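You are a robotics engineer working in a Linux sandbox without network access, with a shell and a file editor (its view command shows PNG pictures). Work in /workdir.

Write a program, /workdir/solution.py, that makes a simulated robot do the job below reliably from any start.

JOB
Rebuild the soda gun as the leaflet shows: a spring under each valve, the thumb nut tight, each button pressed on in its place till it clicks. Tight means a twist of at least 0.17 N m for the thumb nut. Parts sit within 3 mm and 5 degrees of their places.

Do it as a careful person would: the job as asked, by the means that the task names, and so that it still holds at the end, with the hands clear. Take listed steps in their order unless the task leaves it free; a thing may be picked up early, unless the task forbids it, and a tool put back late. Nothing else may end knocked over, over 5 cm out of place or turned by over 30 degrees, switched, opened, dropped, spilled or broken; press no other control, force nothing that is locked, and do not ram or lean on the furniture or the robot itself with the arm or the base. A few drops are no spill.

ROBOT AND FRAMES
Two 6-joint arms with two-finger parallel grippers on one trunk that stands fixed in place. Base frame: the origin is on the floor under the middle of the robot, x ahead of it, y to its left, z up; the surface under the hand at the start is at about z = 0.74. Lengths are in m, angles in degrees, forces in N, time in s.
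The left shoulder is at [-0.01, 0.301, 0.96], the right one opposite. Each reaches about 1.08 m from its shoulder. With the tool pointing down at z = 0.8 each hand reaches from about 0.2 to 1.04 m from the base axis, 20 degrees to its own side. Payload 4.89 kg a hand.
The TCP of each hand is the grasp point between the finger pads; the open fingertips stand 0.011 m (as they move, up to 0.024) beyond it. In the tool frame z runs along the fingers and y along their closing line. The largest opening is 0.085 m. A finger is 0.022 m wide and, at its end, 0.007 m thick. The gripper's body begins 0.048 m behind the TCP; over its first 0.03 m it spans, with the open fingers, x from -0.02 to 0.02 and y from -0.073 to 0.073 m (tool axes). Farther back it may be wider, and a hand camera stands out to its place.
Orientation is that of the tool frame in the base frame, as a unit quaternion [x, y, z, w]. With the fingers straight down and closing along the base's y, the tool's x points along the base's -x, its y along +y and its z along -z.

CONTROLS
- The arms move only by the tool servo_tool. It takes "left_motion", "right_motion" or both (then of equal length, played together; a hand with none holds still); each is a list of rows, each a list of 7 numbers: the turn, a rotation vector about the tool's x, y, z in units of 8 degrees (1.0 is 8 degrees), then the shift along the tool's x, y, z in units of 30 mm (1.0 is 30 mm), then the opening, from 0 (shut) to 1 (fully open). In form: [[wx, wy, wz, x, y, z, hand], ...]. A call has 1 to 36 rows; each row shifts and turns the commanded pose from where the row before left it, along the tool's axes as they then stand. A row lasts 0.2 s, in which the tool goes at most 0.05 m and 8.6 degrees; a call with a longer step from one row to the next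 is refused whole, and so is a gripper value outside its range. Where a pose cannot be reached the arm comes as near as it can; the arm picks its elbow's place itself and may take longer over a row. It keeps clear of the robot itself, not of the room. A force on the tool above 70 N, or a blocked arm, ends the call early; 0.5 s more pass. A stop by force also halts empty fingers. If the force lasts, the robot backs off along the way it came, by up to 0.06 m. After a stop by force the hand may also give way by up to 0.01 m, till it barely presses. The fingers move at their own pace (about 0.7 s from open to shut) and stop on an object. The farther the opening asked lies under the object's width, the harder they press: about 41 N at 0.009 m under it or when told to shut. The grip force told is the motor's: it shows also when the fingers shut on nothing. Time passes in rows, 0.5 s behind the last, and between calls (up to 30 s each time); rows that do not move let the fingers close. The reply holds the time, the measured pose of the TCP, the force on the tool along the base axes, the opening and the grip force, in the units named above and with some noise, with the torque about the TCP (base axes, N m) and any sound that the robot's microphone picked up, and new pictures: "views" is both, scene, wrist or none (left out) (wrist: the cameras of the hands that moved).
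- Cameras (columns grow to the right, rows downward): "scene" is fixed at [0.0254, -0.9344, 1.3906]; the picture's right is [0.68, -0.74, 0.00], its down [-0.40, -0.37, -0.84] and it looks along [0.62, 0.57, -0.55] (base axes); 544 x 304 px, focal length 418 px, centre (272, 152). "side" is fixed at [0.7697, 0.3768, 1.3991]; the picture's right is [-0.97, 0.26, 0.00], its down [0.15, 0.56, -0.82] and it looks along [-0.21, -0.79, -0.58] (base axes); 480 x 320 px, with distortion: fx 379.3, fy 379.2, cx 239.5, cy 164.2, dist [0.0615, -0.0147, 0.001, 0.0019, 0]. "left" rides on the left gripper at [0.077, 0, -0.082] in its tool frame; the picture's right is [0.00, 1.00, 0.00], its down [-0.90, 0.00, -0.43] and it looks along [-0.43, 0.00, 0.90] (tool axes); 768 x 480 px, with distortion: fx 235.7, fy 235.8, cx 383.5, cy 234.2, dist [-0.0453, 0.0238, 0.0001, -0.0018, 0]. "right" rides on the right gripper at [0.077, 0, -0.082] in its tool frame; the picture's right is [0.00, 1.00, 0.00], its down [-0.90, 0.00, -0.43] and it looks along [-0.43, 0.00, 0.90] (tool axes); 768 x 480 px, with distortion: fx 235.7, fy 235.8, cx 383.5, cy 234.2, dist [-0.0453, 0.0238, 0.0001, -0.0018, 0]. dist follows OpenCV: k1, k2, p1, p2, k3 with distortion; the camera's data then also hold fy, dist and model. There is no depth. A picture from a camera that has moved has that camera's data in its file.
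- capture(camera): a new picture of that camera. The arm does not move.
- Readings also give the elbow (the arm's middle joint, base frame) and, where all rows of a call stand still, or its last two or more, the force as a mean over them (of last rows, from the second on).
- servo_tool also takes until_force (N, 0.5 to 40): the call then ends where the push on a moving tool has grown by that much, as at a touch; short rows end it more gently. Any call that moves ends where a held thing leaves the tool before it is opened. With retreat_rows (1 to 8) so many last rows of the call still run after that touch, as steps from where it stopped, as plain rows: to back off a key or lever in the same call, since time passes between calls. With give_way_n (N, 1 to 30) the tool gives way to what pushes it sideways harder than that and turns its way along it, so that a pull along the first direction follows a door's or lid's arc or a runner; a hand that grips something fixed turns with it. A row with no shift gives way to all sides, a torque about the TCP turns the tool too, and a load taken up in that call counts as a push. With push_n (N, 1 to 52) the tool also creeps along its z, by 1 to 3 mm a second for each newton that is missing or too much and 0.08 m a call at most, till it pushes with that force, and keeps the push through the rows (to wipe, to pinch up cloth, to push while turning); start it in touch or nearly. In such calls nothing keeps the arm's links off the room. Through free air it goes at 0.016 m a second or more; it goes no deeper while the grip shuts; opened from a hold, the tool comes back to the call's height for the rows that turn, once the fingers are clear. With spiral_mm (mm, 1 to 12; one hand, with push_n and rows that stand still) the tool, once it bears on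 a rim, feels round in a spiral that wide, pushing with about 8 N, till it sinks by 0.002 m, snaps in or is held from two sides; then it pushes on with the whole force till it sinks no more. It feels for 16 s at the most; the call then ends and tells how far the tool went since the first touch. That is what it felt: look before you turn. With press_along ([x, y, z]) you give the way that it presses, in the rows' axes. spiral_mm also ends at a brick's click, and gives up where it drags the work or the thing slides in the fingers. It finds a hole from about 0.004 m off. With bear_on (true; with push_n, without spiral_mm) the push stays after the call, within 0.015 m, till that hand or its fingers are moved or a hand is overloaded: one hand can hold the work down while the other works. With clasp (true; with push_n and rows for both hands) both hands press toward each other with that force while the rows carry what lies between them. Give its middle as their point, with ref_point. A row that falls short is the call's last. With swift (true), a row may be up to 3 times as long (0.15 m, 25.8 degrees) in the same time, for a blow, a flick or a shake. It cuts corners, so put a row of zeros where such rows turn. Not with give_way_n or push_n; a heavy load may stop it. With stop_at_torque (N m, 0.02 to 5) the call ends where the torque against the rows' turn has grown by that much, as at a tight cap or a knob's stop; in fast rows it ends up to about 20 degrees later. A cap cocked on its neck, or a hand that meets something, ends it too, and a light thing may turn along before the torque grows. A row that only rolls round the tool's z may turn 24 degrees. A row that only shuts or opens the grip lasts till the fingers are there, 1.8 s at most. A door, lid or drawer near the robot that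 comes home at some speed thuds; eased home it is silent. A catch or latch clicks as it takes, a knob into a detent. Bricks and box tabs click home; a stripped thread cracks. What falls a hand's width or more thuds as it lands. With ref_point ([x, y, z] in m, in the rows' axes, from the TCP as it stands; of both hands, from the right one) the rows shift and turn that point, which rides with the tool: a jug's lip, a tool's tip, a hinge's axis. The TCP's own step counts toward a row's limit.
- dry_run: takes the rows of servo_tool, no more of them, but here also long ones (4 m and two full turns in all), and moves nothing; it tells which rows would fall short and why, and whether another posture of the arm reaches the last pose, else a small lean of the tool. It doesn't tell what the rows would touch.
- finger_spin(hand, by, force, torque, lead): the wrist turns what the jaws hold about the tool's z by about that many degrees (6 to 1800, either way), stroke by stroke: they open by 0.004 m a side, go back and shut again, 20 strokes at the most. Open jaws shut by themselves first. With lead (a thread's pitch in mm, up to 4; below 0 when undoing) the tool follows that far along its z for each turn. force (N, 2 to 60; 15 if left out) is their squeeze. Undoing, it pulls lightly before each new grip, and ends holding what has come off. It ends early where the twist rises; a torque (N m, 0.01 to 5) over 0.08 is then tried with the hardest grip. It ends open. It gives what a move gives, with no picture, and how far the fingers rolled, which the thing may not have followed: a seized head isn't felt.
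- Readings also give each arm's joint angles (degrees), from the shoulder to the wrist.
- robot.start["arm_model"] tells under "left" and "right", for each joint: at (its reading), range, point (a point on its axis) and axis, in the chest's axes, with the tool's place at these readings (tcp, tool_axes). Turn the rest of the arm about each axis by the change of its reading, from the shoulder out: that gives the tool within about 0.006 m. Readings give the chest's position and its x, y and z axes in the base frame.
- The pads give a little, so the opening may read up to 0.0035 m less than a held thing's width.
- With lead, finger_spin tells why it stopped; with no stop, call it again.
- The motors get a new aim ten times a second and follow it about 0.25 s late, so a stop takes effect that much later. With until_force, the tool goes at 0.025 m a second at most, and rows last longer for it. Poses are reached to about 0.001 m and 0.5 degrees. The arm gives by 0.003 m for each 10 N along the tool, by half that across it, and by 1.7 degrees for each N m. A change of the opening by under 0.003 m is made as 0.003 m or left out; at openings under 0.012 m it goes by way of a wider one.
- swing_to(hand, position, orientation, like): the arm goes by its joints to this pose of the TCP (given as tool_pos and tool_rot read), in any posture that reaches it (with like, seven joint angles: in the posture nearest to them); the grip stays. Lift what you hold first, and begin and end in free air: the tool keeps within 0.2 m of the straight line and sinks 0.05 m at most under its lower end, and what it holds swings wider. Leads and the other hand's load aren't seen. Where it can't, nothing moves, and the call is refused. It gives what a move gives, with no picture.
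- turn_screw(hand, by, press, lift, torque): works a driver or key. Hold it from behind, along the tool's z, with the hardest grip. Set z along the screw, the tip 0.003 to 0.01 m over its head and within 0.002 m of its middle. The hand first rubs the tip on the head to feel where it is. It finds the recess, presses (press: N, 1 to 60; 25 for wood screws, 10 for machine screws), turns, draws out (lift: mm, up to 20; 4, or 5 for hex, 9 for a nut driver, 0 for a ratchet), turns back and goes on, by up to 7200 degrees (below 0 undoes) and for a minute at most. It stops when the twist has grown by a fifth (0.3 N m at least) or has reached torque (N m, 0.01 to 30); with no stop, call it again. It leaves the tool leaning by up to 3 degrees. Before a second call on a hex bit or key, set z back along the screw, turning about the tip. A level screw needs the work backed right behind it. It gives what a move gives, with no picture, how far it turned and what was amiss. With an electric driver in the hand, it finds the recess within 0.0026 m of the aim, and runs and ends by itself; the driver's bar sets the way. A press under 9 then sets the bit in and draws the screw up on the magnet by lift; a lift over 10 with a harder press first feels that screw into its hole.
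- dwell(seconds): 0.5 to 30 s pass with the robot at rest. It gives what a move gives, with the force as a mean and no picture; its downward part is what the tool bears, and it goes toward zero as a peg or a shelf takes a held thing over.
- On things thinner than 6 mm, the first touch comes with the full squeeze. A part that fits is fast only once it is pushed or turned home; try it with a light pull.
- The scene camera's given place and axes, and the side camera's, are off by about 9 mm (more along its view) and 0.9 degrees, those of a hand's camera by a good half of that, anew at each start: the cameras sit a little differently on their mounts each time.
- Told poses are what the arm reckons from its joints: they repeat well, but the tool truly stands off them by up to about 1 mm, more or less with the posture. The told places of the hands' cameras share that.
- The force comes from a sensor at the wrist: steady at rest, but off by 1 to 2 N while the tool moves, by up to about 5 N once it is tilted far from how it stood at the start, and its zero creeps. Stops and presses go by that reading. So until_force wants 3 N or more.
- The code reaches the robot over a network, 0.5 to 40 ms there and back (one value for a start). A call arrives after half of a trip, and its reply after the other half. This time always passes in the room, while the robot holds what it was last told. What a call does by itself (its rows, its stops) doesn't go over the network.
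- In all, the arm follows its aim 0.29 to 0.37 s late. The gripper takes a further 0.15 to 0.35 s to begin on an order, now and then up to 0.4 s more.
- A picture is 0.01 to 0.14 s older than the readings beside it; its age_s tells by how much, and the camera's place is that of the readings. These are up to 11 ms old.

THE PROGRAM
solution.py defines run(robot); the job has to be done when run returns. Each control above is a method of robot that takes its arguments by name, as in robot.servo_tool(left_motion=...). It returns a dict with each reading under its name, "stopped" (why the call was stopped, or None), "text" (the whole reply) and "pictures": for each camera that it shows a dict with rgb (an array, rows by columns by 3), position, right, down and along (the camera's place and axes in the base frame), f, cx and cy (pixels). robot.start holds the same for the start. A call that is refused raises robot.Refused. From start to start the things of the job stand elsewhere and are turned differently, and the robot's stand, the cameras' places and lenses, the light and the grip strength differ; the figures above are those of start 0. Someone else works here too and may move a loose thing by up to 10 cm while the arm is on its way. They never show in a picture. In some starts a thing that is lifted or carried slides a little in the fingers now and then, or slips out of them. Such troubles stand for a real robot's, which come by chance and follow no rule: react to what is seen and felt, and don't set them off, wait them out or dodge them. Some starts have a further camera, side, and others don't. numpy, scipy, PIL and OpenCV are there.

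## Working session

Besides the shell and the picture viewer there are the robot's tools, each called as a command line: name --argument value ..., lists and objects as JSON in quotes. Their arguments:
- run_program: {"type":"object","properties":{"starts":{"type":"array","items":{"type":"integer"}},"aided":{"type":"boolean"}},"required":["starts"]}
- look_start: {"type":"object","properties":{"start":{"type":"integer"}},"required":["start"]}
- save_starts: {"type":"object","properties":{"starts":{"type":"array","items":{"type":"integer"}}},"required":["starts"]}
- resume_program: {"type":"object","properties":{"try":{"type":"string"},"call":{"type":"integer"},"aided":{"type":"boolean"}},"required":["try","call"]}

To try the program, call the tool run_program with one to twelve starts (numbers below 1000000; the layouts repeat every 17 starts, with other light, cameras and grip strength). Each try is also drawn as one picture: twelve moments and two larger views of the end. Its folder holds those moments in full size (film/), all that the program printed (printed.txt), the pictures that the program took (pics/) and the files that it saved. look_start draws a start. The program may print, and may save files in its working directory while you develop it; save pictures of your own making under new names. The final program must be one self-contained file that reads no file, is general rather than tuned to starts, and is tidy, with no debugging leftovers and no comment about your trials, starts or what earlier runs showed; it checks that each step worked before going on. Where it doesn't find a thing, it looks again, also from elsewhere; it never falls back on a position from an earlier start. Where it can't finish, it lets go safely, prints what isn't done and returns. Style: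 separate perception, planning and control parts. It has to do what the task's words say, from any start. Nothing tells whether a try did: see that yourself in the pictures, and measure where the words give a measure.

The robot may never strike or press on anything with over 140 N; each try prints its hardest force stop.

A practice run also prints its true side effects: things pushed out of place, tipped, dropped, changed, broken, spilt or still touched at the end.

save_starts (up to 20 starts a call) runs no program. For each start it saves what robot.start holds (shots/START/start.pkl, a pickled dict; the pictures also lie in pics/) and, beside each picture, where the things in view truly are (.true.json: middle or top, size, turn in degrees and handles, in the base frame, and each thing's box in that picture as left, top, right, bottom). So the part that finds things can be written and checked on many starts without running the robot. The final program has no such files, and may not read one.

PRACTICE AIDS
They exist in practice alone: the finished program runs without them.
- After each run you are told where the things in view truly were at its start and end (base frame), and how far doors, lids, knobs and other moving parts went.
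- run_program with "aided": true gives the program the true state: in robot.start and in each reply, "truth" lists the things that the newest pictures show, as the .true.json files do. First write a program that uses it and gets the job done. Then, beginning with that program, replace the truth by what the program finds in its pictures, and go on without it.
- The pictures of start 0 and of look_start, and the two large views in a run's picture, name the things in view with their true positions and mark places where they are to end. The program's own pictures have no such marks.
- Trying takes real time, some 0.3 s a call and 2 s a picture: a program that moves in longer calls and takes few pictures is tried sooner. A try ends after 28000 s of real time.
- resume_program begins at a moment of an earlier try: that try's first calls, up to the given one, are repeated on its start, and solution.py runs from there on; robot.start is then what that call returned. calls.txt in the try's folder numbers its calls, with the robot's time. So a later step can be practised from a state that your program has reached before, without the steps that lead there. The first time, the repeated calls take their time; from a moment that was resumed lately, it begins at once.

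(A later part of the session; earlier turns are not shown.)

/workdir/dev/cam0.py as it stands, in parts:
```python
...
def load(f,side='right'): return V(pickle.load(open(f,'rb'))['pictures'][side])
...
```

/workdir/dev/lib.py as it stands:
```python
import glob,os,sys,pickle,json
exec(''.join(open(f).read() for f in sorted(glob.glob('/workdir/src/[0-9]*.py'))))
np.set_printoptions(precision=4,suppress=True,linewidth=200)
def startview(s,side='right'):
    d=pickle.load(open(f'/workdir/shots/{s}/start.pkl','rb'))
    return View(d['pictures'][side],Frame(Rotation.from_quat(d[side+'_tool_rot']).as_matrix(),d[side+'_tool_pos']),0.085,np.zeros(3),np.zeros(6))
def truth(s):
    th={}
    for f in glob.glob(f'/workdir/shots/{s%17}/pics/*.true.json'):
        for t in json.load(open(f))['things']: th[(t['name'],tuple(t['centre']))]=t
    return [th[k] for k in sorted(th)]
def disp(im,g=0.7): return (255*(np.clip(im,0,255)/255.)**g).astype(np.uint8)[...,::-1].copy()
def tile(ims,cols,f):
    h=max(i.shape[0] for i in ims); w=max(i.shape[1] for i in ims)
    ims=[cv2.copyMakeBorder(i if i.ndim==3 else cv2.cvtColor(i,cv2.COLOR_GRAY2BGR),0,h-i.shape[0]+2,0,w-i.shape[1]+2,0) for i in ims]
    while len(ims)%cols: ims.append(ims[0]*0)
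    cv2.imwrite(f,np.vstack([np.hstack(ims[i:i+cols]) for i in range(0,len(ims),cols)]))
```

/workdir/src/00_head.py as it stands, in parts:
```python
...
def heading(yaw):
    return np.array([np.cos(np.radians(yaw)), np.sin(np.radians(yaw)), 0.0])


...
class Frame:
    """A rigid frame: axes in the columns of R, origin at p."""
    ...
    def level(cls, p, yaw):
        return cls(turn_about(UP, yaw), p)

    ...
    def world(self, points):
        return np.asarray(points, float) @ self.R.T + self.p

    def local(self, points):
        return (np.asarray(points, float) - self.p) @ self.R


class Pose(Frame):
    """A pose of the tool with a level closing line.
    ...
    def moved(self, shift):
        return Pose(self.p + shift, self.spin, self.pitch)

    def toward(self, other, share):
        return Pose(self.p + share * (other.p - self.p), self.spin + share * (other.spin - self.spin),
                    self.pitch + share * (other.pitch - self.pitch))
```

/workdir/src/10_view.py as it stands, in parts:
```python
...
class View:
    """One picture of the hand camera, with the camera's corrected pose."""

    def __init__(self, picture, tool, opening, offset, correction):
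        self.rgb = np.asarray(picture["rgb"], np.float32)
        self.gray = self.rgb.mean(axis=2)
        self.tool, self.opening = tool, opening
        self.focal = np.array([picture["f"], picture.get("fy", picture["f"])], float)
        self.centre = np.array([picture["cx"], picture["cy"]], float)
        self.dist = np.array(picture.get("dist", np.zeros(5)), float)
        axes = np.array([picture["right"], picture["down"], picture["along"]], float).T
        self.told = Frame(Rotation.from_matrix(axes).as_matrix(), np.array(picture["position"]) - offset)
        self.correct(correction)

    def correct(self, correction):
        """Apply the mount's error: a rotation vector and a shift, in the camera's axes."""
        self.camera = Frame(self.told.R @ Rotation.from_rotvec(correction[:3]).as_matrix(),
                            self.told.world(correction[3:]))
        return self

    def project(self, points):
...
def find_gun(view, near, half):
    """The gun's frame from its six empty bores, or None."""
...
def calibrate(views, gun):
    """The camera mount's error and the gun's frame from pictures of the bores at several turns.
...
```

View /workdir/start0/pics/000_scene.png

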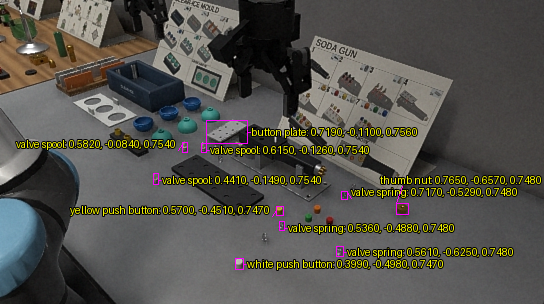

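View /workdir/start0/pics/000_right.png

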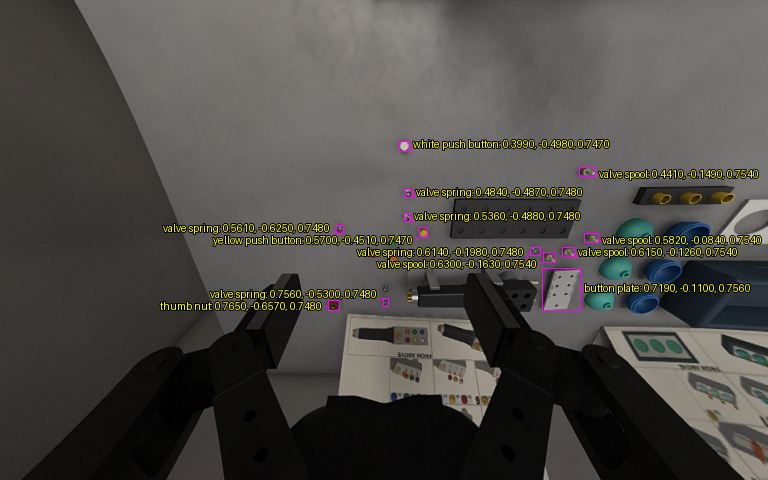

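```bash
cd /workdir; df -h . | tail -1; ls -la runs/005_start0 runs/005_start0/pics | head -40; python3 - <<'E'
exec(open('dev/lib.py').read())
for s in (2,3,5):
    print(s)
    for t in truth(s): print('  ',t['name'],t['centre'],t.get('turn'),t.get('size'))
for s in range(19):
    d=pickle.load(open(f'shots/{s}/start.pkl','rb'))
    print(s,d['right_tool_pos'],d['right_tool_rot'],d['left_tool_pos'],d['left_tool_rot'],d['chest position'] if 'chest position' in d else '')
print(d.keys()); print(d['arm_model']['right'])
E
```

```text
/dev/vda        252G  1.6G   80G   2% /
runs/005_start0:
total 15424
drwxr-xr-x 4 agent agent    4096 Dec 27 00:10 .
drwxr-xr-x 7 agent agent    4096 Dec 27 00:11 ..
-rw-r--r-- 1 agent agent    2844 Jan  1  1970 calls.txt
drwxr-xr-x 2 agent agent    4096 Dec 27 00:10 film
-rw-r--r-- 1 agent agent 1314197 Jan  1  1970 film.png
drwxr-xr-x 2 agent agent    4096 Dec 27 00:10 pics
-rw-r--r-- 1 agent agent   22197 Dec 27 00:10 printed.txt
-rw-r--r-- 1 agent agent 1106611 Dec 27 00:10 side.pkl
-rw-r--r-- 1 agent agent    4049 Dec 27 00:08 solution.py
-rw-r--r-- 1 agent agent 1106611 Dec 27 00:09 sp0_done.pkl
-rw-r--r-- 1 agent agent 1106611 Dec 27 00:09 sp0_held.pkl
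-rw-r--r-- 1 agent agent 1106611 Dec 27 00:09 sp0_pre.pkl
-rw-r--r-- 1 agent agent 1106611 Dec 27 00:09 sp1_done.pkl
-rw-r--r-- 1 agent agent 1106611 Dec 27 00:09 sp1_held.pkl
-rw-r--r-- 1 agent agent 1106611 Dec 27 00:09 sp1_pre.pkl
-rw-r--r-- 1 agent agent 1106611 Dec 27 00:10 v0_done.pkl
-rw-r--r-- 1 agent agent 1106611 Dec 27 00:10 v0_held.pkl
-rw-r--r-- 1 agent agent 1106611 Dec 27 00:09 v0_pre.pkl
-rw-r--r-- 1 agent agent 1106611 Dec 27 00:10 v1_done.pkl
-rw-r--r-- 1 agent agent 1106611 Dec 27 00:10 v1_held.pkl
-rw-r--r-- 1 agent agent 1106611 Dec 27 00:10 v1_pre.pkl

runs/005_start0/pics:
total 6768
drwxr-xr-x 2 agent agent   4096 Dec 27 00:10 .
drwxr-xr-x 4 agent agent   4096 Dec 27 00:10 ..
-rw-r--r-- 1 agent agent    274 Jan  1  1970 000_left.json
-rw-r--r-- 1 agent agent 537473 Jan  1  1970 000_left.png
-rw-r--r-- 1 agent agent    276 Jan  1  1970 000_right.json
-rw-r--r-- 1 agent agent 408904 Jan  1  1970 000_right.png
-rw-r--r-- 1 agent agent    199 Jan  1  1970 000_scene.json
-rw-r--r-- 1 agent agent 267490 Jan  1  1970 000_scene.png
-rw-r--r-- 1 agent agent    274 Jan  1  1970 000_side.json
-rw-r--r-- 1 agent agent 205715 Jan  1  1970 000_side.png
-rw-r--r-- 1 agent agent    275 Jan  1  1970 051_right.json
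-rw-r--r-- 1 agent agent 376097 Jan  1  1970 051_right.png
-rw-r--r-- 1 agent agent    277 Jan  1  1970 061_right.json
-rw-r--r-- 1 agent agent 415411 Jan  1  1970 061_right.png
2
   button plate [0.729, -0.057, 0.756] None [0.117, 0.058, 0.005]
   red push button [0.402, -0.337, 0.747] None [0.016, 0.016, 0.014]
   thumb nut [0.513, -0.248, 0.748] None [0.025, 0.025, 0.016]
   valve spool [0.402, -0.105, 0.754] None [0.012, 0.012, 0.028]
   valve spool [0.604, 0.0, 0.754] None [0.012, 0.012, 0.028]
   valve spool [0.645, -0.454, 0.754] None [0.012, 0.012, 0.028]
   valve spool [0.65, -0.515, 0.754] None [0.012, 0.012, 0.028]
   valve spool [0.68, -0.237, 0.754] None [0.012, 0.012, 0.028]
   valve spring [0.454, -0.175, 0.748] None [0.012, 0.012, 0.016]
   valve spring [0.656, -0.181, 0.748] None [0.012, 0.012, 0.016]
   valve spring [0.684, -0.615, 0.748] None [0.012, 0.012, 0.016]
   valve spring [0.713, -0.484, 0.748] None [0.012, 0.012, 0.016]
   valve spring [0.86, -0.068, 0.748] None [0.012, 0.012, 0.016]
   valve spring [0.932, -0.071, 0.748] None [0.012, 0.012, 0.016]
   white push button [0.568, -0.419, 0.747] None [0.016, 0.016, 0.014]
   yellow push button [0.585, -0.501, 0.747] None [0.016, 0.016, 0.014]
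3
   button plate [0.698, -0.15, 0.756] None [0.117, 0.058, 0.005]
   thumb nut [0.759, -0.451, 0.748] None [0.025, 0.025, 0.016]
   valve spool [0.396, -0.259, 0.754] None [0.012, 0.012, 0.028]
   valve spool [0.481, -0.059, 0.754] None [0.012, 0.012, 0.028]
   valve spool [0.602, -0.318, 0.754] None [0.012, 0.012, 0.028]
   valve spool [0.723, -0.543, 0.754] None [0.012, 0.012, 0.028]
   valve spool [0.767, -0.406, 0.754] None [0.012, 0.012, 0.028]
   valve spool [0.776, -0.219, 0.754] None [0.012, 0.012, 0.028]
   valve spring [0.407, -0.208, 0.748] None [0.012, 0.012, 0.016]
   valve spring [0.439, -0.293, 0.748] None [0.012, 0.012, 0.016]
   valve spring [0.569, -0.459, 0.748] None [0.012, 0.012, 0.016]
   valve spring [0.574, -0.05, 0.748] None [0.012, 0.012, 0.016]
   valve spring [0.655, -0.068, 0.748] None [0.012, 0.012, 0.016]
   valve spring [0.788, -0.343, 0.748] None [0.012, 0.012, 0.016]
   white push button [0.513, -0.426, 0.747] None [0.016, 0.016, 0.014]
   yellow push button [0.459, -0.405, 0.747] None [0.016, 0.016, 0.014]
5
   button plate [0.835, -0.105, 0.756] None [0.117, 0.058, 0.005]
   thumb nut [0.839, -0.526, 0.748] None [0.025, 0.025, 0.016]
   valve spool [0.5, -0.267, 0.754] None [0.012, 0.012, 0.028]
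   valve spool [0.544, -0.503, 0.754] None [0.012, 0.012, 0.028]
   valve spool [0.583, -0.374, 0.754] None [0.012, 0.012, 0.028]
   valve spool [0.706, -0.386, 0.754] None [0.012, 0.012, 0.028]
   valve spool [0.795, -0.491, 0.754] None [0.012, 0.012, 0.028]
   valve spool [0.88, -0.185, 0.754] None [0.012, 0.012, 0.028]
   valve spring [0.495, -0.169, 0.748] None [0.012, 0.012, 0.016]
   valve spring [0.565, -0.136, 0.748] None [0.012, 0.012, 0.016]
   valve spring [0.659, -0.036, 0.748] None [0.012, 0.012, 0.016]
   valve spring [0.669, -0.481, 0.748] None [0.012, 0.012, 0.016]
   valve spring [0.695, -0.422, 0.748] None [0.012, 0.012, 0.016]
   valve spring [0.715, -0.115, 0.748] None [0.012, 0.012, 0.016]
   white push button [0.881, -0.421, 0.747] None [0.016, 0.016, 0.014]
   yellow push button [0.862, -0.263, 0.747] None [0.016, 0.016, 0.014]
0 [0.4371, -0.5371, 1.1078] [0.0, 1.0, 0.0, 0.0] [0.5597, -0.0298, 1.0729] [0.0, 1.0, 0.0, 0.0] [0.0, 0.0001, 0.9599]
1 [0.5363, -0.5978, 1.1304] [-0.001, 1.0, 0.0, 0.001] [0.4732, 0.0369, 1.1079] [0.0, 1.0, -0.001, 0.0] [0.0, -0.0, 0.9599]
2 [0.5335, -0.5599, 1.0938] [0.0, 1.0, 0.0, 0.001] [0.4708, 0.0551, 1.1171] [0.0, 1.0, -0.001, 0.001] [0.0, 0.0, 0.9601]
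3 [0.4655, -0.4497, 1.0683] [0.0, 1.0, 0.0, 0.0] [0.4703, 0.0623, 1.1334] [0.0, 1.0, 0.0, 0.0] [-0.0, 0.0001, 0.9599]
4 [0.4881, -0.3375, 1.1275] [0.0, 1.0, 0.0, 0.0] [0.5592, 0.0322, 1.0696] [0.0, 1.0, 0.0, 0.0] [0.0001, -0.0001, 0.96]
5 [0.6082, -0.5026, 1.0988] [0.0, 1.0, 0.0, 0.0] [0.5586, 0.0419, 1.0427] [0.0, 1.0, 0.0, 0.0] [0.0001, -0.0001, 0.9601]
6 [0.63, -0.4849, 1.1379] [0.0, 1.0, 0.0, 0.0] [0.4712, 0.0549, 1.109] [0.0, 1.0, 0.0, 0.0] [-0.0001, -0.0, 0.9601]
7 [0.5122, -0.3624, 1.1304] [0.0, 1.0, 0.0, 0.0] [0.5596, 0.0406, 1.0619] [0.0, 1.0, 0.0, 0.001] [0.0001, -0.0001, 0.9602]
8 [0.4867, -0.5107, 1.1157] [-0.001, 1.0, -0.001, 0.0] [0.5582, 0.0512, 1.0916] [0.002, 1.0, 0.002, 0.001] [0.0, -0.0, 0.96]
9 [0.3868, -0.5557, 1.1271] [-0.001, 1.0, -0.002, 0.0] [0.4695, -0.0675, 1.0852] [0.0, 1.0, 0.0, 0.0] [-0.0001, 0.0002, 0.9601]
10 [0.4006, -0.5174, 1.0958] [-0.001, 1.0, -0.001, 0.0] [0.467, -0.0813, 1.0579] [0.0, 1.0, 0.0, 0.001] [-0.0, -0.0, 0.9602]
11 [0.633, -0.3972, 1.0511] [0.001, 1.0, 0.0, 0.002] [0.6382, 0.2143, 1.0683] [0.0, 1.0, 0.001, 0.0] [0.0, 0.0, 0.96]
12 [0.5131, -0.4178, 1.1281] [0.0, 1.0, 0.0, -0.001] [0.4735, 0.0144, 1.0997] [0.0, 1.0, 0.001, 0.0] [-0.0001, -0.0, 0.9602]
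13 [0.471, -0.5212, 1.0655] [0.0, 1.0, 0.0, 0.0] [0.5603, -0.021, 1.0585] [-0.001, 1.0, 0.0, 0.0] [0.0001, -0.0002, 0.96]
14 [0.4455, -0.611, 1.039] [0.0, 1.0, -0.001, 0.001] [0.4662, -0.0868, 1.0744] [0.0, 1.0, 0.0, 0.0] [-0.0, -0.0, 0.9601]
15 [0.4724, -0.4321, 1.0948] [0.0, 1.0, 0.0, 0.0] [0.553, 0.0916, 1.0546] [-0.001, 1.0, 0.0, 0.0] [-0.0, -0.0, 0.9599]
16 [0.602, -0.4257, 1.1392] [0.0, 1.0, 0.0, 0.0] [0.5536, 0.087, 1.1234] [0.0, 1.0, 0.0, 0.0] [0.0002, 0.0001, 0.9603]
17 [0.4728, -0.5533, 1.1189] [0.0, 1.0, 0.0, 0.001] [0.4746, -0.0092, 1.1106] [-0.001, 1.0, -0.001, 0.001] [0.0001, 0.0002, 0.9599]
18 [0.548, -0.4676, 1.0753] [0.0, 1.0, 0.0, 0.001] [0.5601, -0.0148, 1.096] [0.0, 1.0, 0.0, 0.0] [-0.0, 0.0002, 0.96]
dict_keys(['stopped', 'text', 'clock', 'left_tool_pos', 'left_tool_rot', 'left_wrist_force', 'left_torque', 'left_width', 'left_finger_force', 'left_joint angles', 'left_elbow', 'right_tool_pos', 'right_tool_rot', 'right_wrist_force', 'right_torque', 'right_width', 'right_finger_force', 'right_joint angles', 'right_elbow', 'chest position', 'chest axes', 'pictures', 'arm_model'])
{'at': [-21.5, -2.02, 0.0, 101.93, 99.99, 89.98, -21.47], 'range': [[-170.0, 170.0], [-95.0, 112.0], [0.0, 0.0], [2.0, 164.0], [-66.0, 273.0], [-170.0, 170.0], [-175.0, 175.0]], 'point': [[0.06, -0.42, 0.0], [0.1106, -0.2916, 0.0], [0.1106, -0.2916, 0.0], [0.0486, -0.408, 0.4247], [0.4079, -0.5495, 0.3573], [0.4545, -0.4314, 0.3573], [0.5477, -0.468, 0.2574]], 'axis': [[0.0, 0.0, 1.0], [0.3665, 0.9304, 0.0], [0.0, 0.0, 0.0], [0.3665, 0.9304, 0.0], [-0.3665, -0.9304, 0.0], [-0.9304, 0.3665, -0.0013], [0.0014, -0.0001, -1.0]], 'slides': [False, False, False, False, False, False, False], 'tcp': [0.5478, -0.468, 0.1154], 'tool_axes': [[-1.0, 0.0005, -0.0014], [0.0005, 1.0, -0.0001],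 [0.0014, -0.0001, -1.0]]}
```

```bash
cd /workdir; cat > src/30_arm.py <<'E'
# ======================================================================
# Control
# ======================================================================
class Arm:
    """The working arm: keeps the commanded pose and turns poses into servo rows."""

    def __init__(self, robot):
        self.robot, self.reading = robot, robot.start
        self.pose, self.opening = None, MAX_OPENING
        self.offset, self.correction = np.zeros(3), np.zeros(6)

    position = property(lambda self: np.array(self.reading["right_tool_pos"]))
    width = property(lambda self: self.reading["right_width"])
    force = property(lambda self: np.array(self.reading["right_wrist_force"]))
    stopped = property(lambda self: self.reading["stopped"])

    def swing(self, pose):
        """Go to a pose by the joints; this also ties the commanded pose to it."""
        self.reading = self.robot.swing_to(hand="right", position=pose.p.tolist(),
                                           orientation=Rotation.from_matrix(pose.R).as_quat().tolist(),
                                           like=self.reading["right_joint angles"])
        self.pose = pose

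    def row(self, start, end):
        turn = Rotation.from_matrix(start.R.T @ end.R).as_rotvec(degrees=True)
        return [*(turn / 8).tolist(), *(start.local(end.p) / 0.03).tolist(), self.opening / MAX_OPENING]

    def move(self, *goals, step=0.04, rest=0, **options):
        """Go through the goals in straight lines; False if the move was stopped."""
        path = [self.pose]
        for goal in goals:
            start = path[-1]
            count = max(np.linalg.norm(goal.p - start.p) / step, abs(goal.pitch - start.pitch) / 6,
                        abs(goal.spin - start.spin) / 8, np.hypot(goal.pitch - start.pitch, goal.spin - start.spin) / 8)
            count = int(np.ceil(count - 1e-6))
            path += [start.toward(goal, (k + 1) / count) for k in range(count)]
        path += [path[-1]] * max(rest, 2 - len(path))
        for first in range(0, len(path) - 1, 36):
            piece = path[first:first + 37]
            rows = [self.row(a, b) for a, b in zip(piece, piece[1:])]
            self.reading = self.robot.servo_tool(right_motion=rows, **options)
            self.pose = piece[-1]
            if self.stopped:
                self.pose = self.nearest_on(piece)
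                return False
        return True

    def nearest_on(self, path):
        """The pose on a commanded path at which the tool now stands."""
        poses = [a.toward(b, share) for a, b in zip(path, path[1:]) for share in np.linspace(0, 1, 41)]
        return min(poses, key=lambda pose: np.linalg.norm(pose.p - self.position))

    def grip(self, opening):
        self.opening = opening
        self.move()
        return self.width

    def look(self):
        picture = self.robot.capture(camera="right")["pictures"]["right"]
        return View(picture, self.width, self.offset, self.correction)
E
python3 - <<'E'
import re
s=open('/workdir/src/10_view.py').read()
s=s.replace("def __init__(self, picture, tool, opening, offset, correction):","def __init__(self, picture, opening, offset, correction):")
s=s.replace("        self.tool, self.opening = tool, opening\n","        self.opening = opening\n")
s=s.replace("""        self.correct(correction)

""","""        turn = self.told.R @ Rotation.from_matrix(CAMERA_AXES).as_matrix().T
        self.tool = Frame(turn, self.told.p - turn @ CAMERA_PLACE)
        self.correct(correction)

""",1)
open('/workdir/src/10_view.py','w').write(s)
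s=open('/workdir/dev/lib.py').read()
s=s.replace("Frame(Rotation.from_quat(d[side+'_tool_rot']).as_matrix(),d[side+'_tool_pos']),","")
open('/workdir/dev/lib.py','w').write(s)
E
python3 - <<'E'
exec(open('/workdir/dev/lib.py').read())
for s in range(8):
    v=startview(s); d=pickle.load(open(f'/workdir/shots/{s}/start.pkl','rb'))
    print(v.tool.p-d['right_tool_pos'],Rotation.from_matrix(v.tool.R).as_quat(),d['right_tool_rot'])
print({k:v for k,v in d['pictures']['right'].items() if k!='rgb'})
print(CAMERA_AXES)
E
cat runs/005_start0/calls.txt | head -30; grep -n -i "touch\|stopped" runs/005_start0/printed.txt | head
```

```text
[ 0.0016  0.0006 -0.0009] [-0.0002  1.     -0.0002 -0.0009] [0.0, 1.0, 0.0, 0.0]
[ 0.0006 -0.0024 -0.0006] [-0.0015  1.     -0.0009 -0.0004] [-0.001, 1.0, 0.0, 0.001]
[-0.001   0.0018 -0.0008] [-0.0001  1.      0.0005  0.0011] [0.0, 1.0, 0.0, 0.001]
[ 0.0013 -0.0002 -0.0007] [-0.0001  1.     -0.0001 -0.0002] [0.0, 1.0, 0.0, 0.0]
[ 0.0017  0.0005 -0.0008] [-0.0006  1.     -0.0005  0.    ] [0.0, 1.0, 0.0, 0.0]
[-0.0005  0.0018 -0.0007] [-0.0002  1.      0.0009  0.0003] [0.0, 1.0, 0.0, 0.0]
[ 0.0017  0.0012 -0.0019] [ 0.0006  1.     -0.0003 -0.0006] [0.0, 1.0, 0.0, 0.0]
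[ 0.0028 -0.0006 -0.0018] [-0.      1.     -0.0002  0.0004] [0.0, 1.0, 0.0, 0.0]
{'position': array([ 0.4381, -0.363 ,  1.2102]), 'right': array([-0.0001,  1.    , -0.0005]), 'down': array([0.9026, 0.0003, 0.4305]), 'along': array([ 0.4305, -0.0004, -0.9026]), 'f': 235.7, 'cx': 383.5, 'cy': 234.2, 'fy': 235.8, 'dist': array([-0.0453,  0.0238,  0.0001, -0.0018,  0.    ]), 'model': 'radial', 'age_s': 0.093}
[[ 0.     -0.9029 -0.4298]
 [ 1.      0.      0.    ]
 [ 0.     -0.4298  0.9029]]
1 2.3 s servo_tool
2 4.9 s servo_tool
3 6.6 s servo_tool
4 7.6 s dwell
5 8.7 s dwell
6 9.7 s dwell
7 10.5 s servo_tool
8 11.4 s servo_tool
9 12.2 s servo_tool
10 13.0 s servo_tool
11 13.8 s servo_tool
12 14.7 s servo_tool
13 15.5 s servo_tool
14 16.3 s servo_tool
15 17.2 s servo_tool
16 18.0 s servo_tool
17 18.8 s servo_tool
18 19.6 s servo_tool
19 20.5 s servo_tool
20 21.3 s servo_tool
21 22.1 s servo_tool
22 23.0 s servo_tool
23 23.8 s servo_tool
24 24.6 s servo_tool
25 25.4 s servo_tool
26 26.3 s servo_tool
27 27.1 s servo_tool
28 27.9 s servo_tool
29 28.8 s servo_tool
30 29.6 s servo_tool
52:right go [ 0.6763 -0.2945  0.8505] err [ 0.3 -0.2  5.4] [0.   0.23 0.  ] F [-0.2, -0.9, 0.5] w 0.0115 40.7 stopped in row 5 (right hand): the force on the tool changed by as much as was asked; the commanded pose now lies on the row's line, as far along as the tool got t 55.0
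73:stopped in row 5 (right hand): the force on the tool changed by as much as was asked; the commanded pose now lies on the row's line, as far along as the tool got
94:stopped in row 5 (right hand): the force on the tool changed by as much as was asked; the commanded pose now lies on the row's line, as far along as the tool got
111:right go [ 0.6779 -0.2691  0.8497] err [-0.   0.3  6.2] [ 0.   -0.23  0.  ] F [0.1, 0.4, 0.4] w 0.0119 40.2 stopped in row 4 (right hand): the force on the tool changed by as much as was asked; the commanded pose now lies on the row's line, as far along as the tool got t 77.2
132:stopped in row 4 (right hand): the force on the tool changed by as much as was asked; the commanded pose now lies on the row's line, as far along as the tool got
153:stopped in row 4 (right hand): the force on the tool changed by as much as was asked; the commanded pose now lies on the row's line, as far along as the tool got
170:right go [ 0.6767 -0.295   0.8525] err [-1.1  0.2 12.1] [-0.11  0.    0.  ] F [0.1, -0.4, 0.4] w 0.0061 39.3 stopped in row 5 (right hand): the force on the tool changed by as much as was asked; the commanded pose now lies on the row's line, as far along as the tool got t 96.8
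191:stopped in row 5 (right hand): the force on the tool changed by as much as was asked; the commanded pose now lies on the row's line, as far along as the tool got
212:stopped in row 5 (right hand): the force on the tool changed by as much as was asked; the commanded pose now lies on the row's line, as far along as the tool got
229:right go [ 0.6753 -0.2437  0.8519] err [ 1.2  0.3 12.4] [-0.11  0.    0.  ] F [-0.3, 0.0, 0.3] w 0.0061 39.0 stopped in row 4 (right hand): the force on the tool changed by as much as was asked; the commanded pose now lies on the row's line, as far along as the tool got t 116.0
```

```bash
cd /workdir; cat > dev/log.py <<'E'
# ---- dev logging ----
import pickle as _pk, time as _tm
np.set_printoptions(precision=4,suppress=True,linewidth=220)
class _Spy:
    def __init__(s,robot):
        s.r=robot; s.start=robot.start; s.Refused=robot.Refused; s.n=0; s.last=robot.start; s.tag=''
    def __getattr__(s,name):
        f=getattr(s.r,name)
        def call(**kw):
            rep=f(**kw); s.n+=1
            if 'right_tool_pos' in rep:
                s.last=rep
                o={k:v for k,v in kw.items() if 'motion' not in k and k not in('like','orientation','hand','position')}
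                print('  #%d %s %s t%.1f p%s F%s T%s w%.4f f%.0f'%(s.n,name[:5],o or '',rep['clock'],rep['right_tool_pos'],rep['right_wrist_force'],rep['right_torque'],rep['right_width'],rep['right_finger_force']),
                  {k:v for k,v in rep.items() if v is not None and k not in('text','pictures','clock','truth','chest position','chest axes') and not k.startswith(('left_','right_'))} or '')
                first=rep['text'].split('\n')[0]
                if not first.startswith('clock') and not rep['stopped']: print('     TEXT',first[:400])
            return rep
        return call
_look=Arm.look
def _logged(self,*a,**k):
    v=_look(self,*a,**k); r=self.robot
    print('  #%d look %s'%(r.n,r.tag))
    pic=dict(v.picture); pic['rgb']=cv2.imencode('.png',np.asarray(pic['rgb'],np.uint8))[1]
    _pk.dump(dict(picture=pic,width=v.opening,offset=self.offset,correction=self.correction,tag=r.tag,reading={k:x for k,x in r.last.items() if k not in('pictures','text')},pose=(self.pose.p,self.pose.spin,self.pose.pitch)),open('v%04d.pkl'%r.n,'wb'))
    return v
Arm.look=_logged
E
sed -i 's/        self.opening = opening\n//' src/10_view.py
python3 - <<'E'
s=open('/workdir/src/10_view.py').read()
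s=s.replace("        self.opening = opening\n","        self.picture, self.opening = picture, opening\n",1)
open('/workdir/src/10_view.py','w').write(s)
E
cat >> dev/lib.py <<'E'
def load(f,correction=None,offset=None):
    d=pickle.load(open(f,'rb')); p=dict(d['picture']); p['rgb']=cv2.imdecode(p['rgb'],1)
    v=View(p,d['width'],d['offset'] if offset is None else offset,d['correction'] if correction is None else correction); v.d=d; v.tag=d['tag']; v.name=f
    return v
def views(run,tag='',**k):
    out=[]
    for f in sorted(glob.glob(f'/workdir/runs/{run}/v[0-9]*.pkl')):
        if pickle.load(open(f,'rb'))['tag'].startswith(tag): out.append(load(f,**k))
    return out
def crop(v,p,half=50,scale=3,g=0.7):
    u=np.round(v.project(np.array(p,float))).astype(int); im=cv2.copyMakeBorder(disp(v.rgb,g),400,400,400,400,0)
    u=np.clip(u,-300,[1060,780])+400
    return cv2.resize(im[u[1]-half:u[1]+half,u[0]-half:u[0]+half][::-1,::-1],None,fx=scale,fy=scale,interpolation=cv2.INTER_CUBIC)
E
cat > dev/e5.py <<'E'
def run(robot):
    robot=_Spy(robot); arm=Arm(robot)
    robot.swing_to(hand='left',position=[0.45,0.30,1.12],orientation=[0,1,0,0],like=robot.start['left_joint angles'])
    arm.swing(Pose([0.72,-0.28,1.08],0,-12)); arm.move(rest=2)
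    robot.tag='over'; v=arm.look()
    arm.offset=v.tool.p-arm.position; v=View(v.picture,v.opening,arm.offset,arm.correction)
    gun=find_gun(v,(0.75,-0.28),0.25); print('gun',gun.p,gun.yaw)
    vs=[];es=[]
    for spin,h in((0,0.10),(-90,0.10),(-90,0.05),(0,0.05),(90,0.05),(90,0.10)):
        arm.move(Pose(gun.p+heading(spin)*0.055+UP*h,spin),rest=2)
        robot.tag='cal'; v=arm.look(); vs.append(v); es.append(v.tool.p+arm.offset-arm.position)
    print(np.array(es)); arm.offset=np.mean(es,0)
    vs=[View(v.picture,v.opening,arm.offset,arm.correction) for v in vs]
    gun=find_gun(vs[0],gun.p,0.06); print('gun',gun.p,gun.yaw)
    s0=gun.yaw+90
    spot=gun.world([0.095,0,0]); arm.opening=0
    arm.move(Pose(spot+UP*0.06,s0),Pose(spot+UP*0.032,s0),rest=2)
    arm.move(Pose(spot+UP*0.016,s0),step=0.002,until_force=4); arm.move(rest=3)
    top=arm.position[2]-0.0241; print('top',top)
    arm.move(Pose(spot+UP*0.08,s0))
    gun=Frame.level([*gun.p[:2],top],gun.yaw)
    arm.correction,gun,res=calibrate(vs,gun); print('cal',np.degrees(arm.correction[:3]),arm.correction[3:]*1000,gun.p,gun.yaw,res)
    _pk.dump((arm.offset,arm.correction,gun.p,gun.yaw),open('cal.pkl','wb'))
    springs=[[0.407,-0.208],[0.439,-0.293],[0.569,-0.459],[0.574,-0.05],[0.655,-0.068],[0.788,-0.343]]
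    spools=[[0.396,-0.259],[0.481,-0.059],[0.602,-0.318],[0.723,-0.543],[0.767,-0.406],[0.776,-0.219]]
    offs=[(0,0),(0,0),(0,0),(.002,0),(0,.002),(-.0025,-.002)]
    SAFE=0.92
    for kind,ps,tip,depth in(('spring',springs,0.007,0.006),('spool',spools,0.017,0.012)):
        for i,xy in enumerate(ps):
            print('====',kind,i)
            g=Pose([*xy,0.74+tip+0.024],0); arm.opening=0.03
            arm.move(Pose([*arm.pose.p[:2],SAFE],arm.pose.spin),Pose([*xy,SAFE],0),g.moved(UP*0.05),rest=2)
            robot.tag=f'pre {kind} {i}'; arm.look()
            arm.move(g,step=0.015,rest=1); arm.grip(0)
            b=gun.world(BORES[i]+[*offs[i],0]); at=Pose(b+UP*(tip+0.024),s0)
            arm.move(Pose([*xy,SAFE],0),Pose([*b[:2],SAFE],s0),at.moved(UP*0.004),rest=2)
            robot.tag=f'held {kind} {i}'; arm.look()
            ok=arm.move(at.moved(-UP*depth),step=0.002,until_force=4); arm.move(rest=3)
            d=at.p[2]-arm.position[2]; print('depth',d,'lateral',arm.position-at.p)
            if d<0.003:
                arm.move(rest=2,push_n=4,spiral_mm=5); print(arm.reading['text'][:600])
                arm.move(rest=3)
                print('depth',at.p[2]-arm.position[2],'lateral',arm.position-at.p)
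                arm.pose=Pose(arm.position,s0)
            arm.grip(0.02)
            p=arm.pose
            arm.move(p.moved(UP*0.03),step=0.01,rest=2); print('sync',arm.position-arm.pose.p)
            arm.swing(Pose(gun.p+heading(s0)*0.07+UP*0.06,s0)); arm.move(rest=1)
            robot.tag=f'done {kind} {i}'; arm.look()
E
cat > dev/mk.sh <<'E'
#!/bin/bash
cd /workdir; cat src/[0-9]*.py dev/log.py "$@" > solution.py; python3 -m py_compile solution.py
E
chmod +x dev/mk.sh; dev/mk.sh dev/e5.py
```

```text
(no output)
```

run_program --starts '[3]'

```text
start 3: the program ran to its end; ended at 346 s after 200 calls; force stops 0; side effects: none; picture: runs/007_start3/film.png
truly, at the start (base frame, m): valve spring middle [0.574, -0.05, 0.748], turned -26.0 degrees; valve spool middle [0.767, -0.406, 0.754], turned -161.0 degrees; valve spring middle [0.788, -0.343, 0.748], turned 113.0 degrees; valve spool middle [0.481, -0.059, 0.754], turned 46.0 degrees; valve spring middle [0.655, -0.068, 0.748], turned 14.0 degrees; valve spool middle [0.602, -0.318, 0.754], turned -68.0 degrees; valve spring middle [0.439, -0.293, 0.748], turned -68.0 degrees; valve spool middle [0.723, -0.543, 0.754], turned 27.0 degrees; valve spring middle [0.407, -0.208, 0.748], turned -64.0 degrees; valve spool middle [0.396, -0.259, 0.754], turned 138.0 degrees; valve spring middle [0.569, -0.459, 0.748], turned -74.0 degrees; valve spool middle [0.776, -0.219, 0.754], turned 112.0 degrees; button plate middle [0.698, -0.15, 0.756], turned 7.0 degrees; thumb nut middle [0.759, -0.451, 0.748], turned 54.0 degrees; white push button middle [0.513, -0.426, 0.747], turned 53.0 degrees; yellow push button middle [0.459, -0.405, 0.747], turned -6.0 degrees
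truly, at the end (base frame, m): valve spring middle [0.676, -0.295, 0.805], turned -16.0 degrees; valve spool middle [0.676, -0.268, 0.827], turned -161.0 degrees; valve spring middle [0.676, -0.242, 0.805], turned 101.0 degrees; valve spool middle [0.704, -0.268, 0.827], turned 48.0 degrees; valve spring middle [0.676, -0.269, 0.805], turned 13.0 degrees; valve spool middle [0.704, -0.242, 0.827], turned -68.0 degrees; valve spring middle [0.705, -0.269, 0.805], turned -74.0 degrees; valve spool middle [0.677, -0.295, 0.827], turned 28.0 degrees; valve spring middle [0.704, -0.294, 0.805], turned -74.0 degrees; valve spool middle [0.704, -0.294, 0.827], turned 139.0 degrees; valve spring middle [0.704, -0.242, 0.805], turned -76.0 degrees; valve spool middle [0.676, -0.242, 0.827], turned 113.0 degrees; button plate middle [0.698, -0.15, 0.756], turned 7.0 degrees; thumb nut middle [0.759, -0.451, 0.748], turned 54.0 degrees; white push button middle [0.513, -0.426, 0.747], turned 53.0 degrees; yellow push button middle [0.459, -0.405, 0.747], turned -6.0 degrees
got", "right joints allow a turn about the tool's z of": [170.0, -170.0], 'stopped in row 3 (right hand)': "the force on the tool changed by as much as was asked; the commanded pose now lies on the row's line, as far along as the tool got"}
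  #193 servo  t324.9 p[0.6706, -0.2427, 0.8668] F[0.3, -0.2, 1.1] T[0.04, 0.04, 0.01] w0.0059 f30 {"right joints allow a turn about the tool's z of": [170.0, -170.0]}
depth -0.0031999999999999806 lateral [-0.0001 -0.0002  0.0032]
  #194 servo {'push_n': 4, 'spiral_mm': 5} t339.9 p[0.6756, -0.242, 0.8536] F[0.1, 0.0, 1.6] T[-0.02, 0.01, 0.02] w0.0059 f30 {'stopped': 'stopped in row 2 (right hand): it sank and bears again, or is held from two sides; the commanded pose is now the measured one', "right joints allow a turn about the tool's z of": [170.0, -170.0], 'the right tool went since the first touch': [0.0047, 0.0005, -0.013], 'stopped in row 2 (right hand)': 'it sank and bears again, or is held from two sides; the commanded pose is now the measured one'}
clock: 339.9
left_tool_pos: [0.4499, 0.3002, 1.1199]
left_tool_rot: [0.0, 1.0, 0.0, 0.0]
left_wrist_force: [-0.4, -0.3, -0.7]
left_mean force: [-0.43, -0.02, -0.47]
left_torque: [0.03, -0.04, 0.01]
left_width: 0.0853
left_finger_force: 0.0
left_joint angles: [-2.1, -14.5, 0.0, 105.9, 91.4, 90.0, -2.1]
left_elbow: [-0.046, 0.4087, 1.371]
right_tool_pos: [0.6756, -0.242, 0.8536]
right_tool_rot: [-0.002, 1.0, 0.0, 0.0]
right_wrist_force: [0.1, 0.0, 1.6]
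right_mean force: [-0.12, -0.08, 3.99]
right_torque: [-0.02, 0.01, 0.02]
right_width: 0.0059
right_finger_force: 29.9
right_joint angles: [4.0, 2
  #195 servo  t341.2 p[0.6756, -0.2419, 0.8536] F[-0.2, 0.1, 1.3] T[-0.03, -0.05, 0.01] w0.0059 f30 {"right joints allow a turn about the tool's z of": [170.0, -170.0]}
depth 0.010000000000000009 lateral [ 0.0049  0.0006 -0.01  ]
  #196 servo  t342.4 p[0.6755, -0.2419, 0.8536] F[0.1, -0.1, 0.7] T[0.01, 0.01, 0.02] w0.0200 f0 {"right joints allow a turn about the tool's z of": [170.0, -170.0]}
  #197 servo  t344.1 p[0.6753, -0.2423, 0.8832] F[0.0, 0.4, -0.4] T[-0.07, -0.01, -0.01] w0.0200 f0 {"right joints allow a turn about the tool's z of": [170.0, -170.0]}
sync [-0.0003 -0.0004 -0.0004]
  #198 swing  t345.2 p[0.7604, -0.2686, 0.8823] F[-0.9, -0.1, -0.1] T[0.0, -0.14, -0.01] w0.0200 f0 
  #199 servo  t346.1 p[0.7601, -0.2684, 0.8823] F[-0.9, 0.0, 0.3] T[-0.01, -0.12, -0.01] w0.0200 f0 {"right joints allow a turn about the tool's z of": [170.0, -170.0]}
  #200 look done spool 5
```

```bash
cd /workdir; sed -i "s/not k.startswith(('left_','right_'))/not k.startswith(('left','right','stopped in'))/" dev/log.py; sed 's/{"right joints allow[^}]*}//; s/, "right joints allow.*//' runs/007_start3/printed.txt | grep -v "^left_\|^right_\|^clock" | awk 'NR<32 || /====|depth|spiral|sync|the right tool/' | cut -c1-260
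```

```text
  #1 swing  t1.6 p[0.4653, -0.4496, 1.0684] F[-0.2, -0.2, 0.2] T[0.03, -0.04, 0.01] w0.0853 f0 
  #2 swing  t3.2 p[0.7201, -0.2796, 1.08] F[-0.7, -0.2, 0.3] T[0.03, -0.13, 0.01] w0.0853 f0 
  #3 servo  t4.3 p[0.72, -0.2797, 1.0801] F[-0.5, 0.0, 0.4] T[-0.01, -0.08, 0.01] w0.0853 f0 
  #4 look over
gun [ 0.6886 -0.2684  0.825 ] -89.6990610965887
  #5 servo  t6.8 p[0.7436, -0.2681, 0.9249] F[0.2, 0.2, 0.4] T[-0.03, -0.01, -0.01] w0.0853 f0 
  #6 look cal
  #7 servo  t10.3 p[0.6882, -0.3231, 0.9252] F[0.2, 0.6, 0.2] T[-0.06, 0.01, -0.01] w0.0853 f0 
  #8 look cal
  #9 servo  t11.8 p[0.6886, -0.323, 0.875] F[0.0, -0.1, 0.5] T[0.03, -0.01, 0.01] w0.0853 f0 
  #10 look cal
  #11 servo  t15.3 p[0.7435, -0.2683, 0.875] F[-0.5, -0.2, 0.3] T[0.0, -0.08, -0.01] w0.0853 f0 
  #12 look cal
  #13 servo  t18.8 p[0.6889, -0.2132, 0.875] F[0.5, 0.1, -0.1] T[-0.02, 0.06, 0.0] w0.0853 f0 
  #14 look cal
  #15 servo  t20.3 p[0.6883, -0.2139, 0.9249] F[-0.4, 0.2, -0.3] T[-0.05, -0.05, -0.02] w0.0853 f0 
  #16 look cal
[[ 0.0015  0.0003 -0.0004]
 [ 0.0017  0.0003 -0.0004]
 [ 0.0014  0.0003 -0.0005]
 [ 0.0015  0.0005 -0.0007]
 [ 0.0014  0.0004 -0.0004]
 [ 0.0017  0.0001 -0.0004]]
gun [ 0.6883 -0.2685  0.825 ] -89.67835354927901
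  #17 servo  t24.2 p[0.6886, -0.3637, 0.8572] F[-0.4, -0.4, 0.6] T[0.05, -0.04, 0.0] w0.0000 f23 
  #18 servo {'until_force': 4} t26.4 p[0.6886, -0.3636, 0.8467] F[-0.2, 0.5, 1.2] T[-0.05, -0.03, -0.01] w0.0000 f24 {'stopped': "stopped in row 8 (right hand): the force on the tool changed by as much as was asked; the commanded pose now lies on the row's lin
  #19 servo  t27.7 p[0.6886, -0.3636, 0.8467] F[-0.2, 0.7, 1.0] T[-0.09, -0.01, -0.01] w0.0000 f23 
top 0.8226
  #20 servo  t28.8 p[0.6884, -0.3633, 0.9052] F[0.1, 0.5, -0.1] T[-0.06, 0.0, -0.02] w0.0000 f23 
cal [ 0.2472  3.1697 -6.2614] [-3.3972  1.2673  4.3699] [ 0.6902 -0.2687  0.8226] -82.71085800029472 0.1766459515006125
==== spring 0
depth -0.0031999999999999806 lateral [-0.0004 -0.0001  0.0032]
  #29 servo {'push_n': 4, 'spiral_mm': 5} t49.9 p[0.7056, -0.2933, 0.85] F[-0.4, -0.8, 1.0] T[0.04, -0.05, 0.01] w0.0119 f31 {'stopped': 'stopped in row 2 (right hand): it sank and bears again, or is held from two sides; the commanded pose is now the measured 
depth 0.0036000000000000476 lateral [-0.0018 -0.0006 -0.0036]
sync [ 0.     -0.0003 -0.0003]
==== spring 1
depth -0.0028000000000000247 lateral [ 0.0003 -0.0003  0.0028]
  #44 servo {'push_n': 4, 'spiral_mm': 5} t72.1 p[0.7033, -0.2675, 0.8503] F[-0.5, -0.5, 1.0] T[0.01, -0.04, 0.01] w0.0119 f32 {'stopped': 'stopped in row 2 (right hand): it sank and bears again, or is held from two sides; the commanded pose is now the measure
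depth 0.0033000000000000806 lateral [-0.0007 -0.0006 -0.0033]
sync [-0.0001  0.     -0.0004]
==== spring 2
depth -0.0033999999999999586 lateral [-0.0002  0.      0.0034]
  #59 servo {'push_n': 4, 'spiral_mm': 5} t97.2 p[0.7031, -0.2418, 0.8501] F[0.1, -0.4, 1.1] T[0.01, 0.05, 0.01] w0.0116 f32 {'stopped': 'stopped in row 2 (right hand): it sank and bears again, or is held from two sides; the commanded pose is now the measured 
depth 0.0035000000000000586 lateral [ 0.0024 -0.0006 -0.0035]
sync [-0.0001  0.0002 -0.0002]
==== spring 3
depth -0.0032999999999999696 lateral [-0.0003 -0.      0.0033]
  #74 servo {'push_n': 4, 'spiral_mm': 5} t126.4 p[0.6781, -0.2952, 0.8502] F[0.4, 0.7, 1.2] T[-0.07, 0.07, 0.02] w0.0116 f32 {'stopped': 'stopped in row 2 (right hand): it sank and bears again, or is held from two sides; the commanded pose is now the measured
depth 0.0035000000000000586 lateral [-0.0018  0.003  -0.0035]
sync [ 0.0004  0.     -0.0002]
==== spring 4
depth -0.0031999999999999806 lateral [0.0003 0.0001 0.0032]
  #89 servo {'push_n': 4, 'spiral_mm': 5} t148.4 p[0.6774, -0.2701, 0.8502] F[0.5, 0.5, 1.1] T[-0.05, 0.05, 0.01] w0.0116 f31 {'stopped': 'stopped in row 2 (right hand): it sank and bears again, or is held from two sides; the commanded pose is now the measured
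depth 0.0034000000000000696 lateral [-0.0009  0.0001 -0.0034]
sync [-0.0001 -0.0001 -0.0003]
==== spring 5
depth -0.0033999999999999586 lateral [0.0005 0.0001 0.0034]
  #104 servo {'push_n': 4, 'spiral_mm': 5} t175.0 p[0.676, -0.2432, 0.85] F[-0.4, 0.0, 1.4] T[0.0, -0.06, -0.01] w0.0119 f32 {'stopped': 'stopped in row 2 (right hand): it sank and bears again, or is held from two sides; the commanded pose is now the measured 
depth 0.0036000000000000476 lateral [ 0.0053 -0.0007 -0.0036]
sync [0.     0.0001 0.0003]
==== spool 0
depth -0.0031999999999999806 lateral [-0.      0.0003  0.0032]
  #119 servo {'push_n': 4, 'spiral_mm': 5} t200.9 p[0.7056, -0.2934, 0.8541] F[-0.5, -0.1, 1.5] T[0.0, -0.05, 0.01] w0.0059 f30 {'stopped': 'stopped in row 2 (right hand): it sank and bears again, or is held from two sides; the commanded pose is now the measur
depth 0.009500000000000064 lateral [-0.0018 -0.0007 -0.0095]
sync [ 0.0003  0.0009 -0.0001]
==== spool 1
depth -0.0020999999999999908 lateral [ 0.0003 -0.0004  0.0021]
  #134 servo {'push_n': 4, 'spiral_mm': 5} t231.1 p[0.7055, -0.2677, 0.8537] F[-2.1, -1.1, 1.1] T[-0.08, 0.02, 0.0] w0.0059 f30 {'stopped': 'stopped in row 2 (right hand): it sank and bears again, or is held from two sides; the commanded pose is now the measur
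depth 0.010000000000000009 lateral [ 0.0014 -0.0008 -0.01  ]
sync [ 0.0012  0.     -0.0001]
==== spool 2
depth -0.0033999999999999586 lateral [-0.0005 -0.0004  0.0034]
  #149 servo {'push_n': 4, 'spiral_mm': 5} t256.6 p[0.7035, -0.2421, 0.854] F[-0.1, -0.1, 1.3] T[0.03, -0.05, -0.01] w0.0059 f30 {'stopped': 'stopped in row 2 (right hand): it sank and bears again, or is held from two sides; the commanded pose is now the measu
depth 0.009600000000000053 lateral [ 0.0027 -0.001  -0.0096]
sync [ 0.0001 -0.0002 -0.0001]
==== spool 3
depth -0.0030999999999999917 lateral [-0.0001  0.0004  0.0031]
  #164 servo {'push_n': 4, 'spiral_mm': 5} t284.6 p[0.6768, -0.2946, 0.8537] F[0.0, -0.1, 1.0] T[0.01, -0.01, 0.0] w0.0059 f30 {'stopped': 'stopped in row 2 (right hand): it sank and bears again, or is held from two sides; the commanded pose is now the measure
depth 0.00990000000000002 lateral [-0.0031  0.0037 -0.0099]
sync [-0.0001 -0.0001 -0.0004]
==== spool 4
depth -0.0031999999999999806 lateral [-0.0001  0.      0.0032]
  #179 servo {'push_n': 4, 'spiral_mm': 5} t308.1 p[0.6769, -0.2683, 0.8539] F[0.3, 0.6, 1.2] T[-0.08, 0.03, -0.01] w0.0059 f30 {'stopped': 'stopped in row 2 (right hand): it sank and bears again, or is held from two sides; the commanded pose is now the measur
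depth 0.009700000000000042 lateral [-0.0014  0.0018 -0.0097]
sync [-0.0005  0.     -0.0001]
==== spool 5
depth -0.0031999999999999806 lateral [-0.0001 -0.0002  0.0032]
  #194 servo {'push_n': 4, 'spiral_mm': 5} t339.9 p[0.6756, -0.242, 0.8536] F[0.1, 0.0, 1.6] T[-0.02, 0.01, 0.02] w0.0059 f30 {'stopped': 'stopped in row 2 (right hand): it sank and bears again, or is held from two sides; the commanded pose is now the measured
depth 0.010000000000000009 lateral [ 0.0049  0.0006 -0.01  ]
sync [-0.0003 -0.0004 -0.0004]
```

```bash
cd /workdir; cat > dev/t1.py <<'E'
exec(open('/workdir/dev/lib.py').read())
vs=views('007_start3','cal'); off=pickle.load(open('runs/007_start3/cal.pkl','rb'))[0]
vs=[View(v.picture,v.opening,off,np.zeros(6)) for v in vs]+[View(v.picture,v.opening,off,np.zeros(6)) for v in views('007_start3','over')]
gun=find_gun(vs[0],(0.69,-0.27),0.06)
c,g,r=calibrate(vs,gun); print(np.degrees(c[:3]),c[3:]*1000,g.p,g.yaw,r)
pickle.dump((off,c,g.p,g.yaw),open('runs/007_start3/cal2.pkl','wb'))
ims=[]
for tag in('pre spring','held spring','done spring','pre spool','held spool','done spool'):
    for v in views('007_start3',tag,correction=c):
        p=g.p if 'done' in tag else v.tool.world([0,0,0.03 if 'held' in tag else 0.08])
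        ims.append(crop(v,p,55,2))
tile(ims,6,'/tmp/a.png')
E
python3 dev/t1.py
```

```text
[ 0.1666  0.2344 -0.0738] [-1.1037  1.8559  2.0632] [ 0.6902 -0.2689  0.825 ] -89.55677998264025 0.17384357873785014
```

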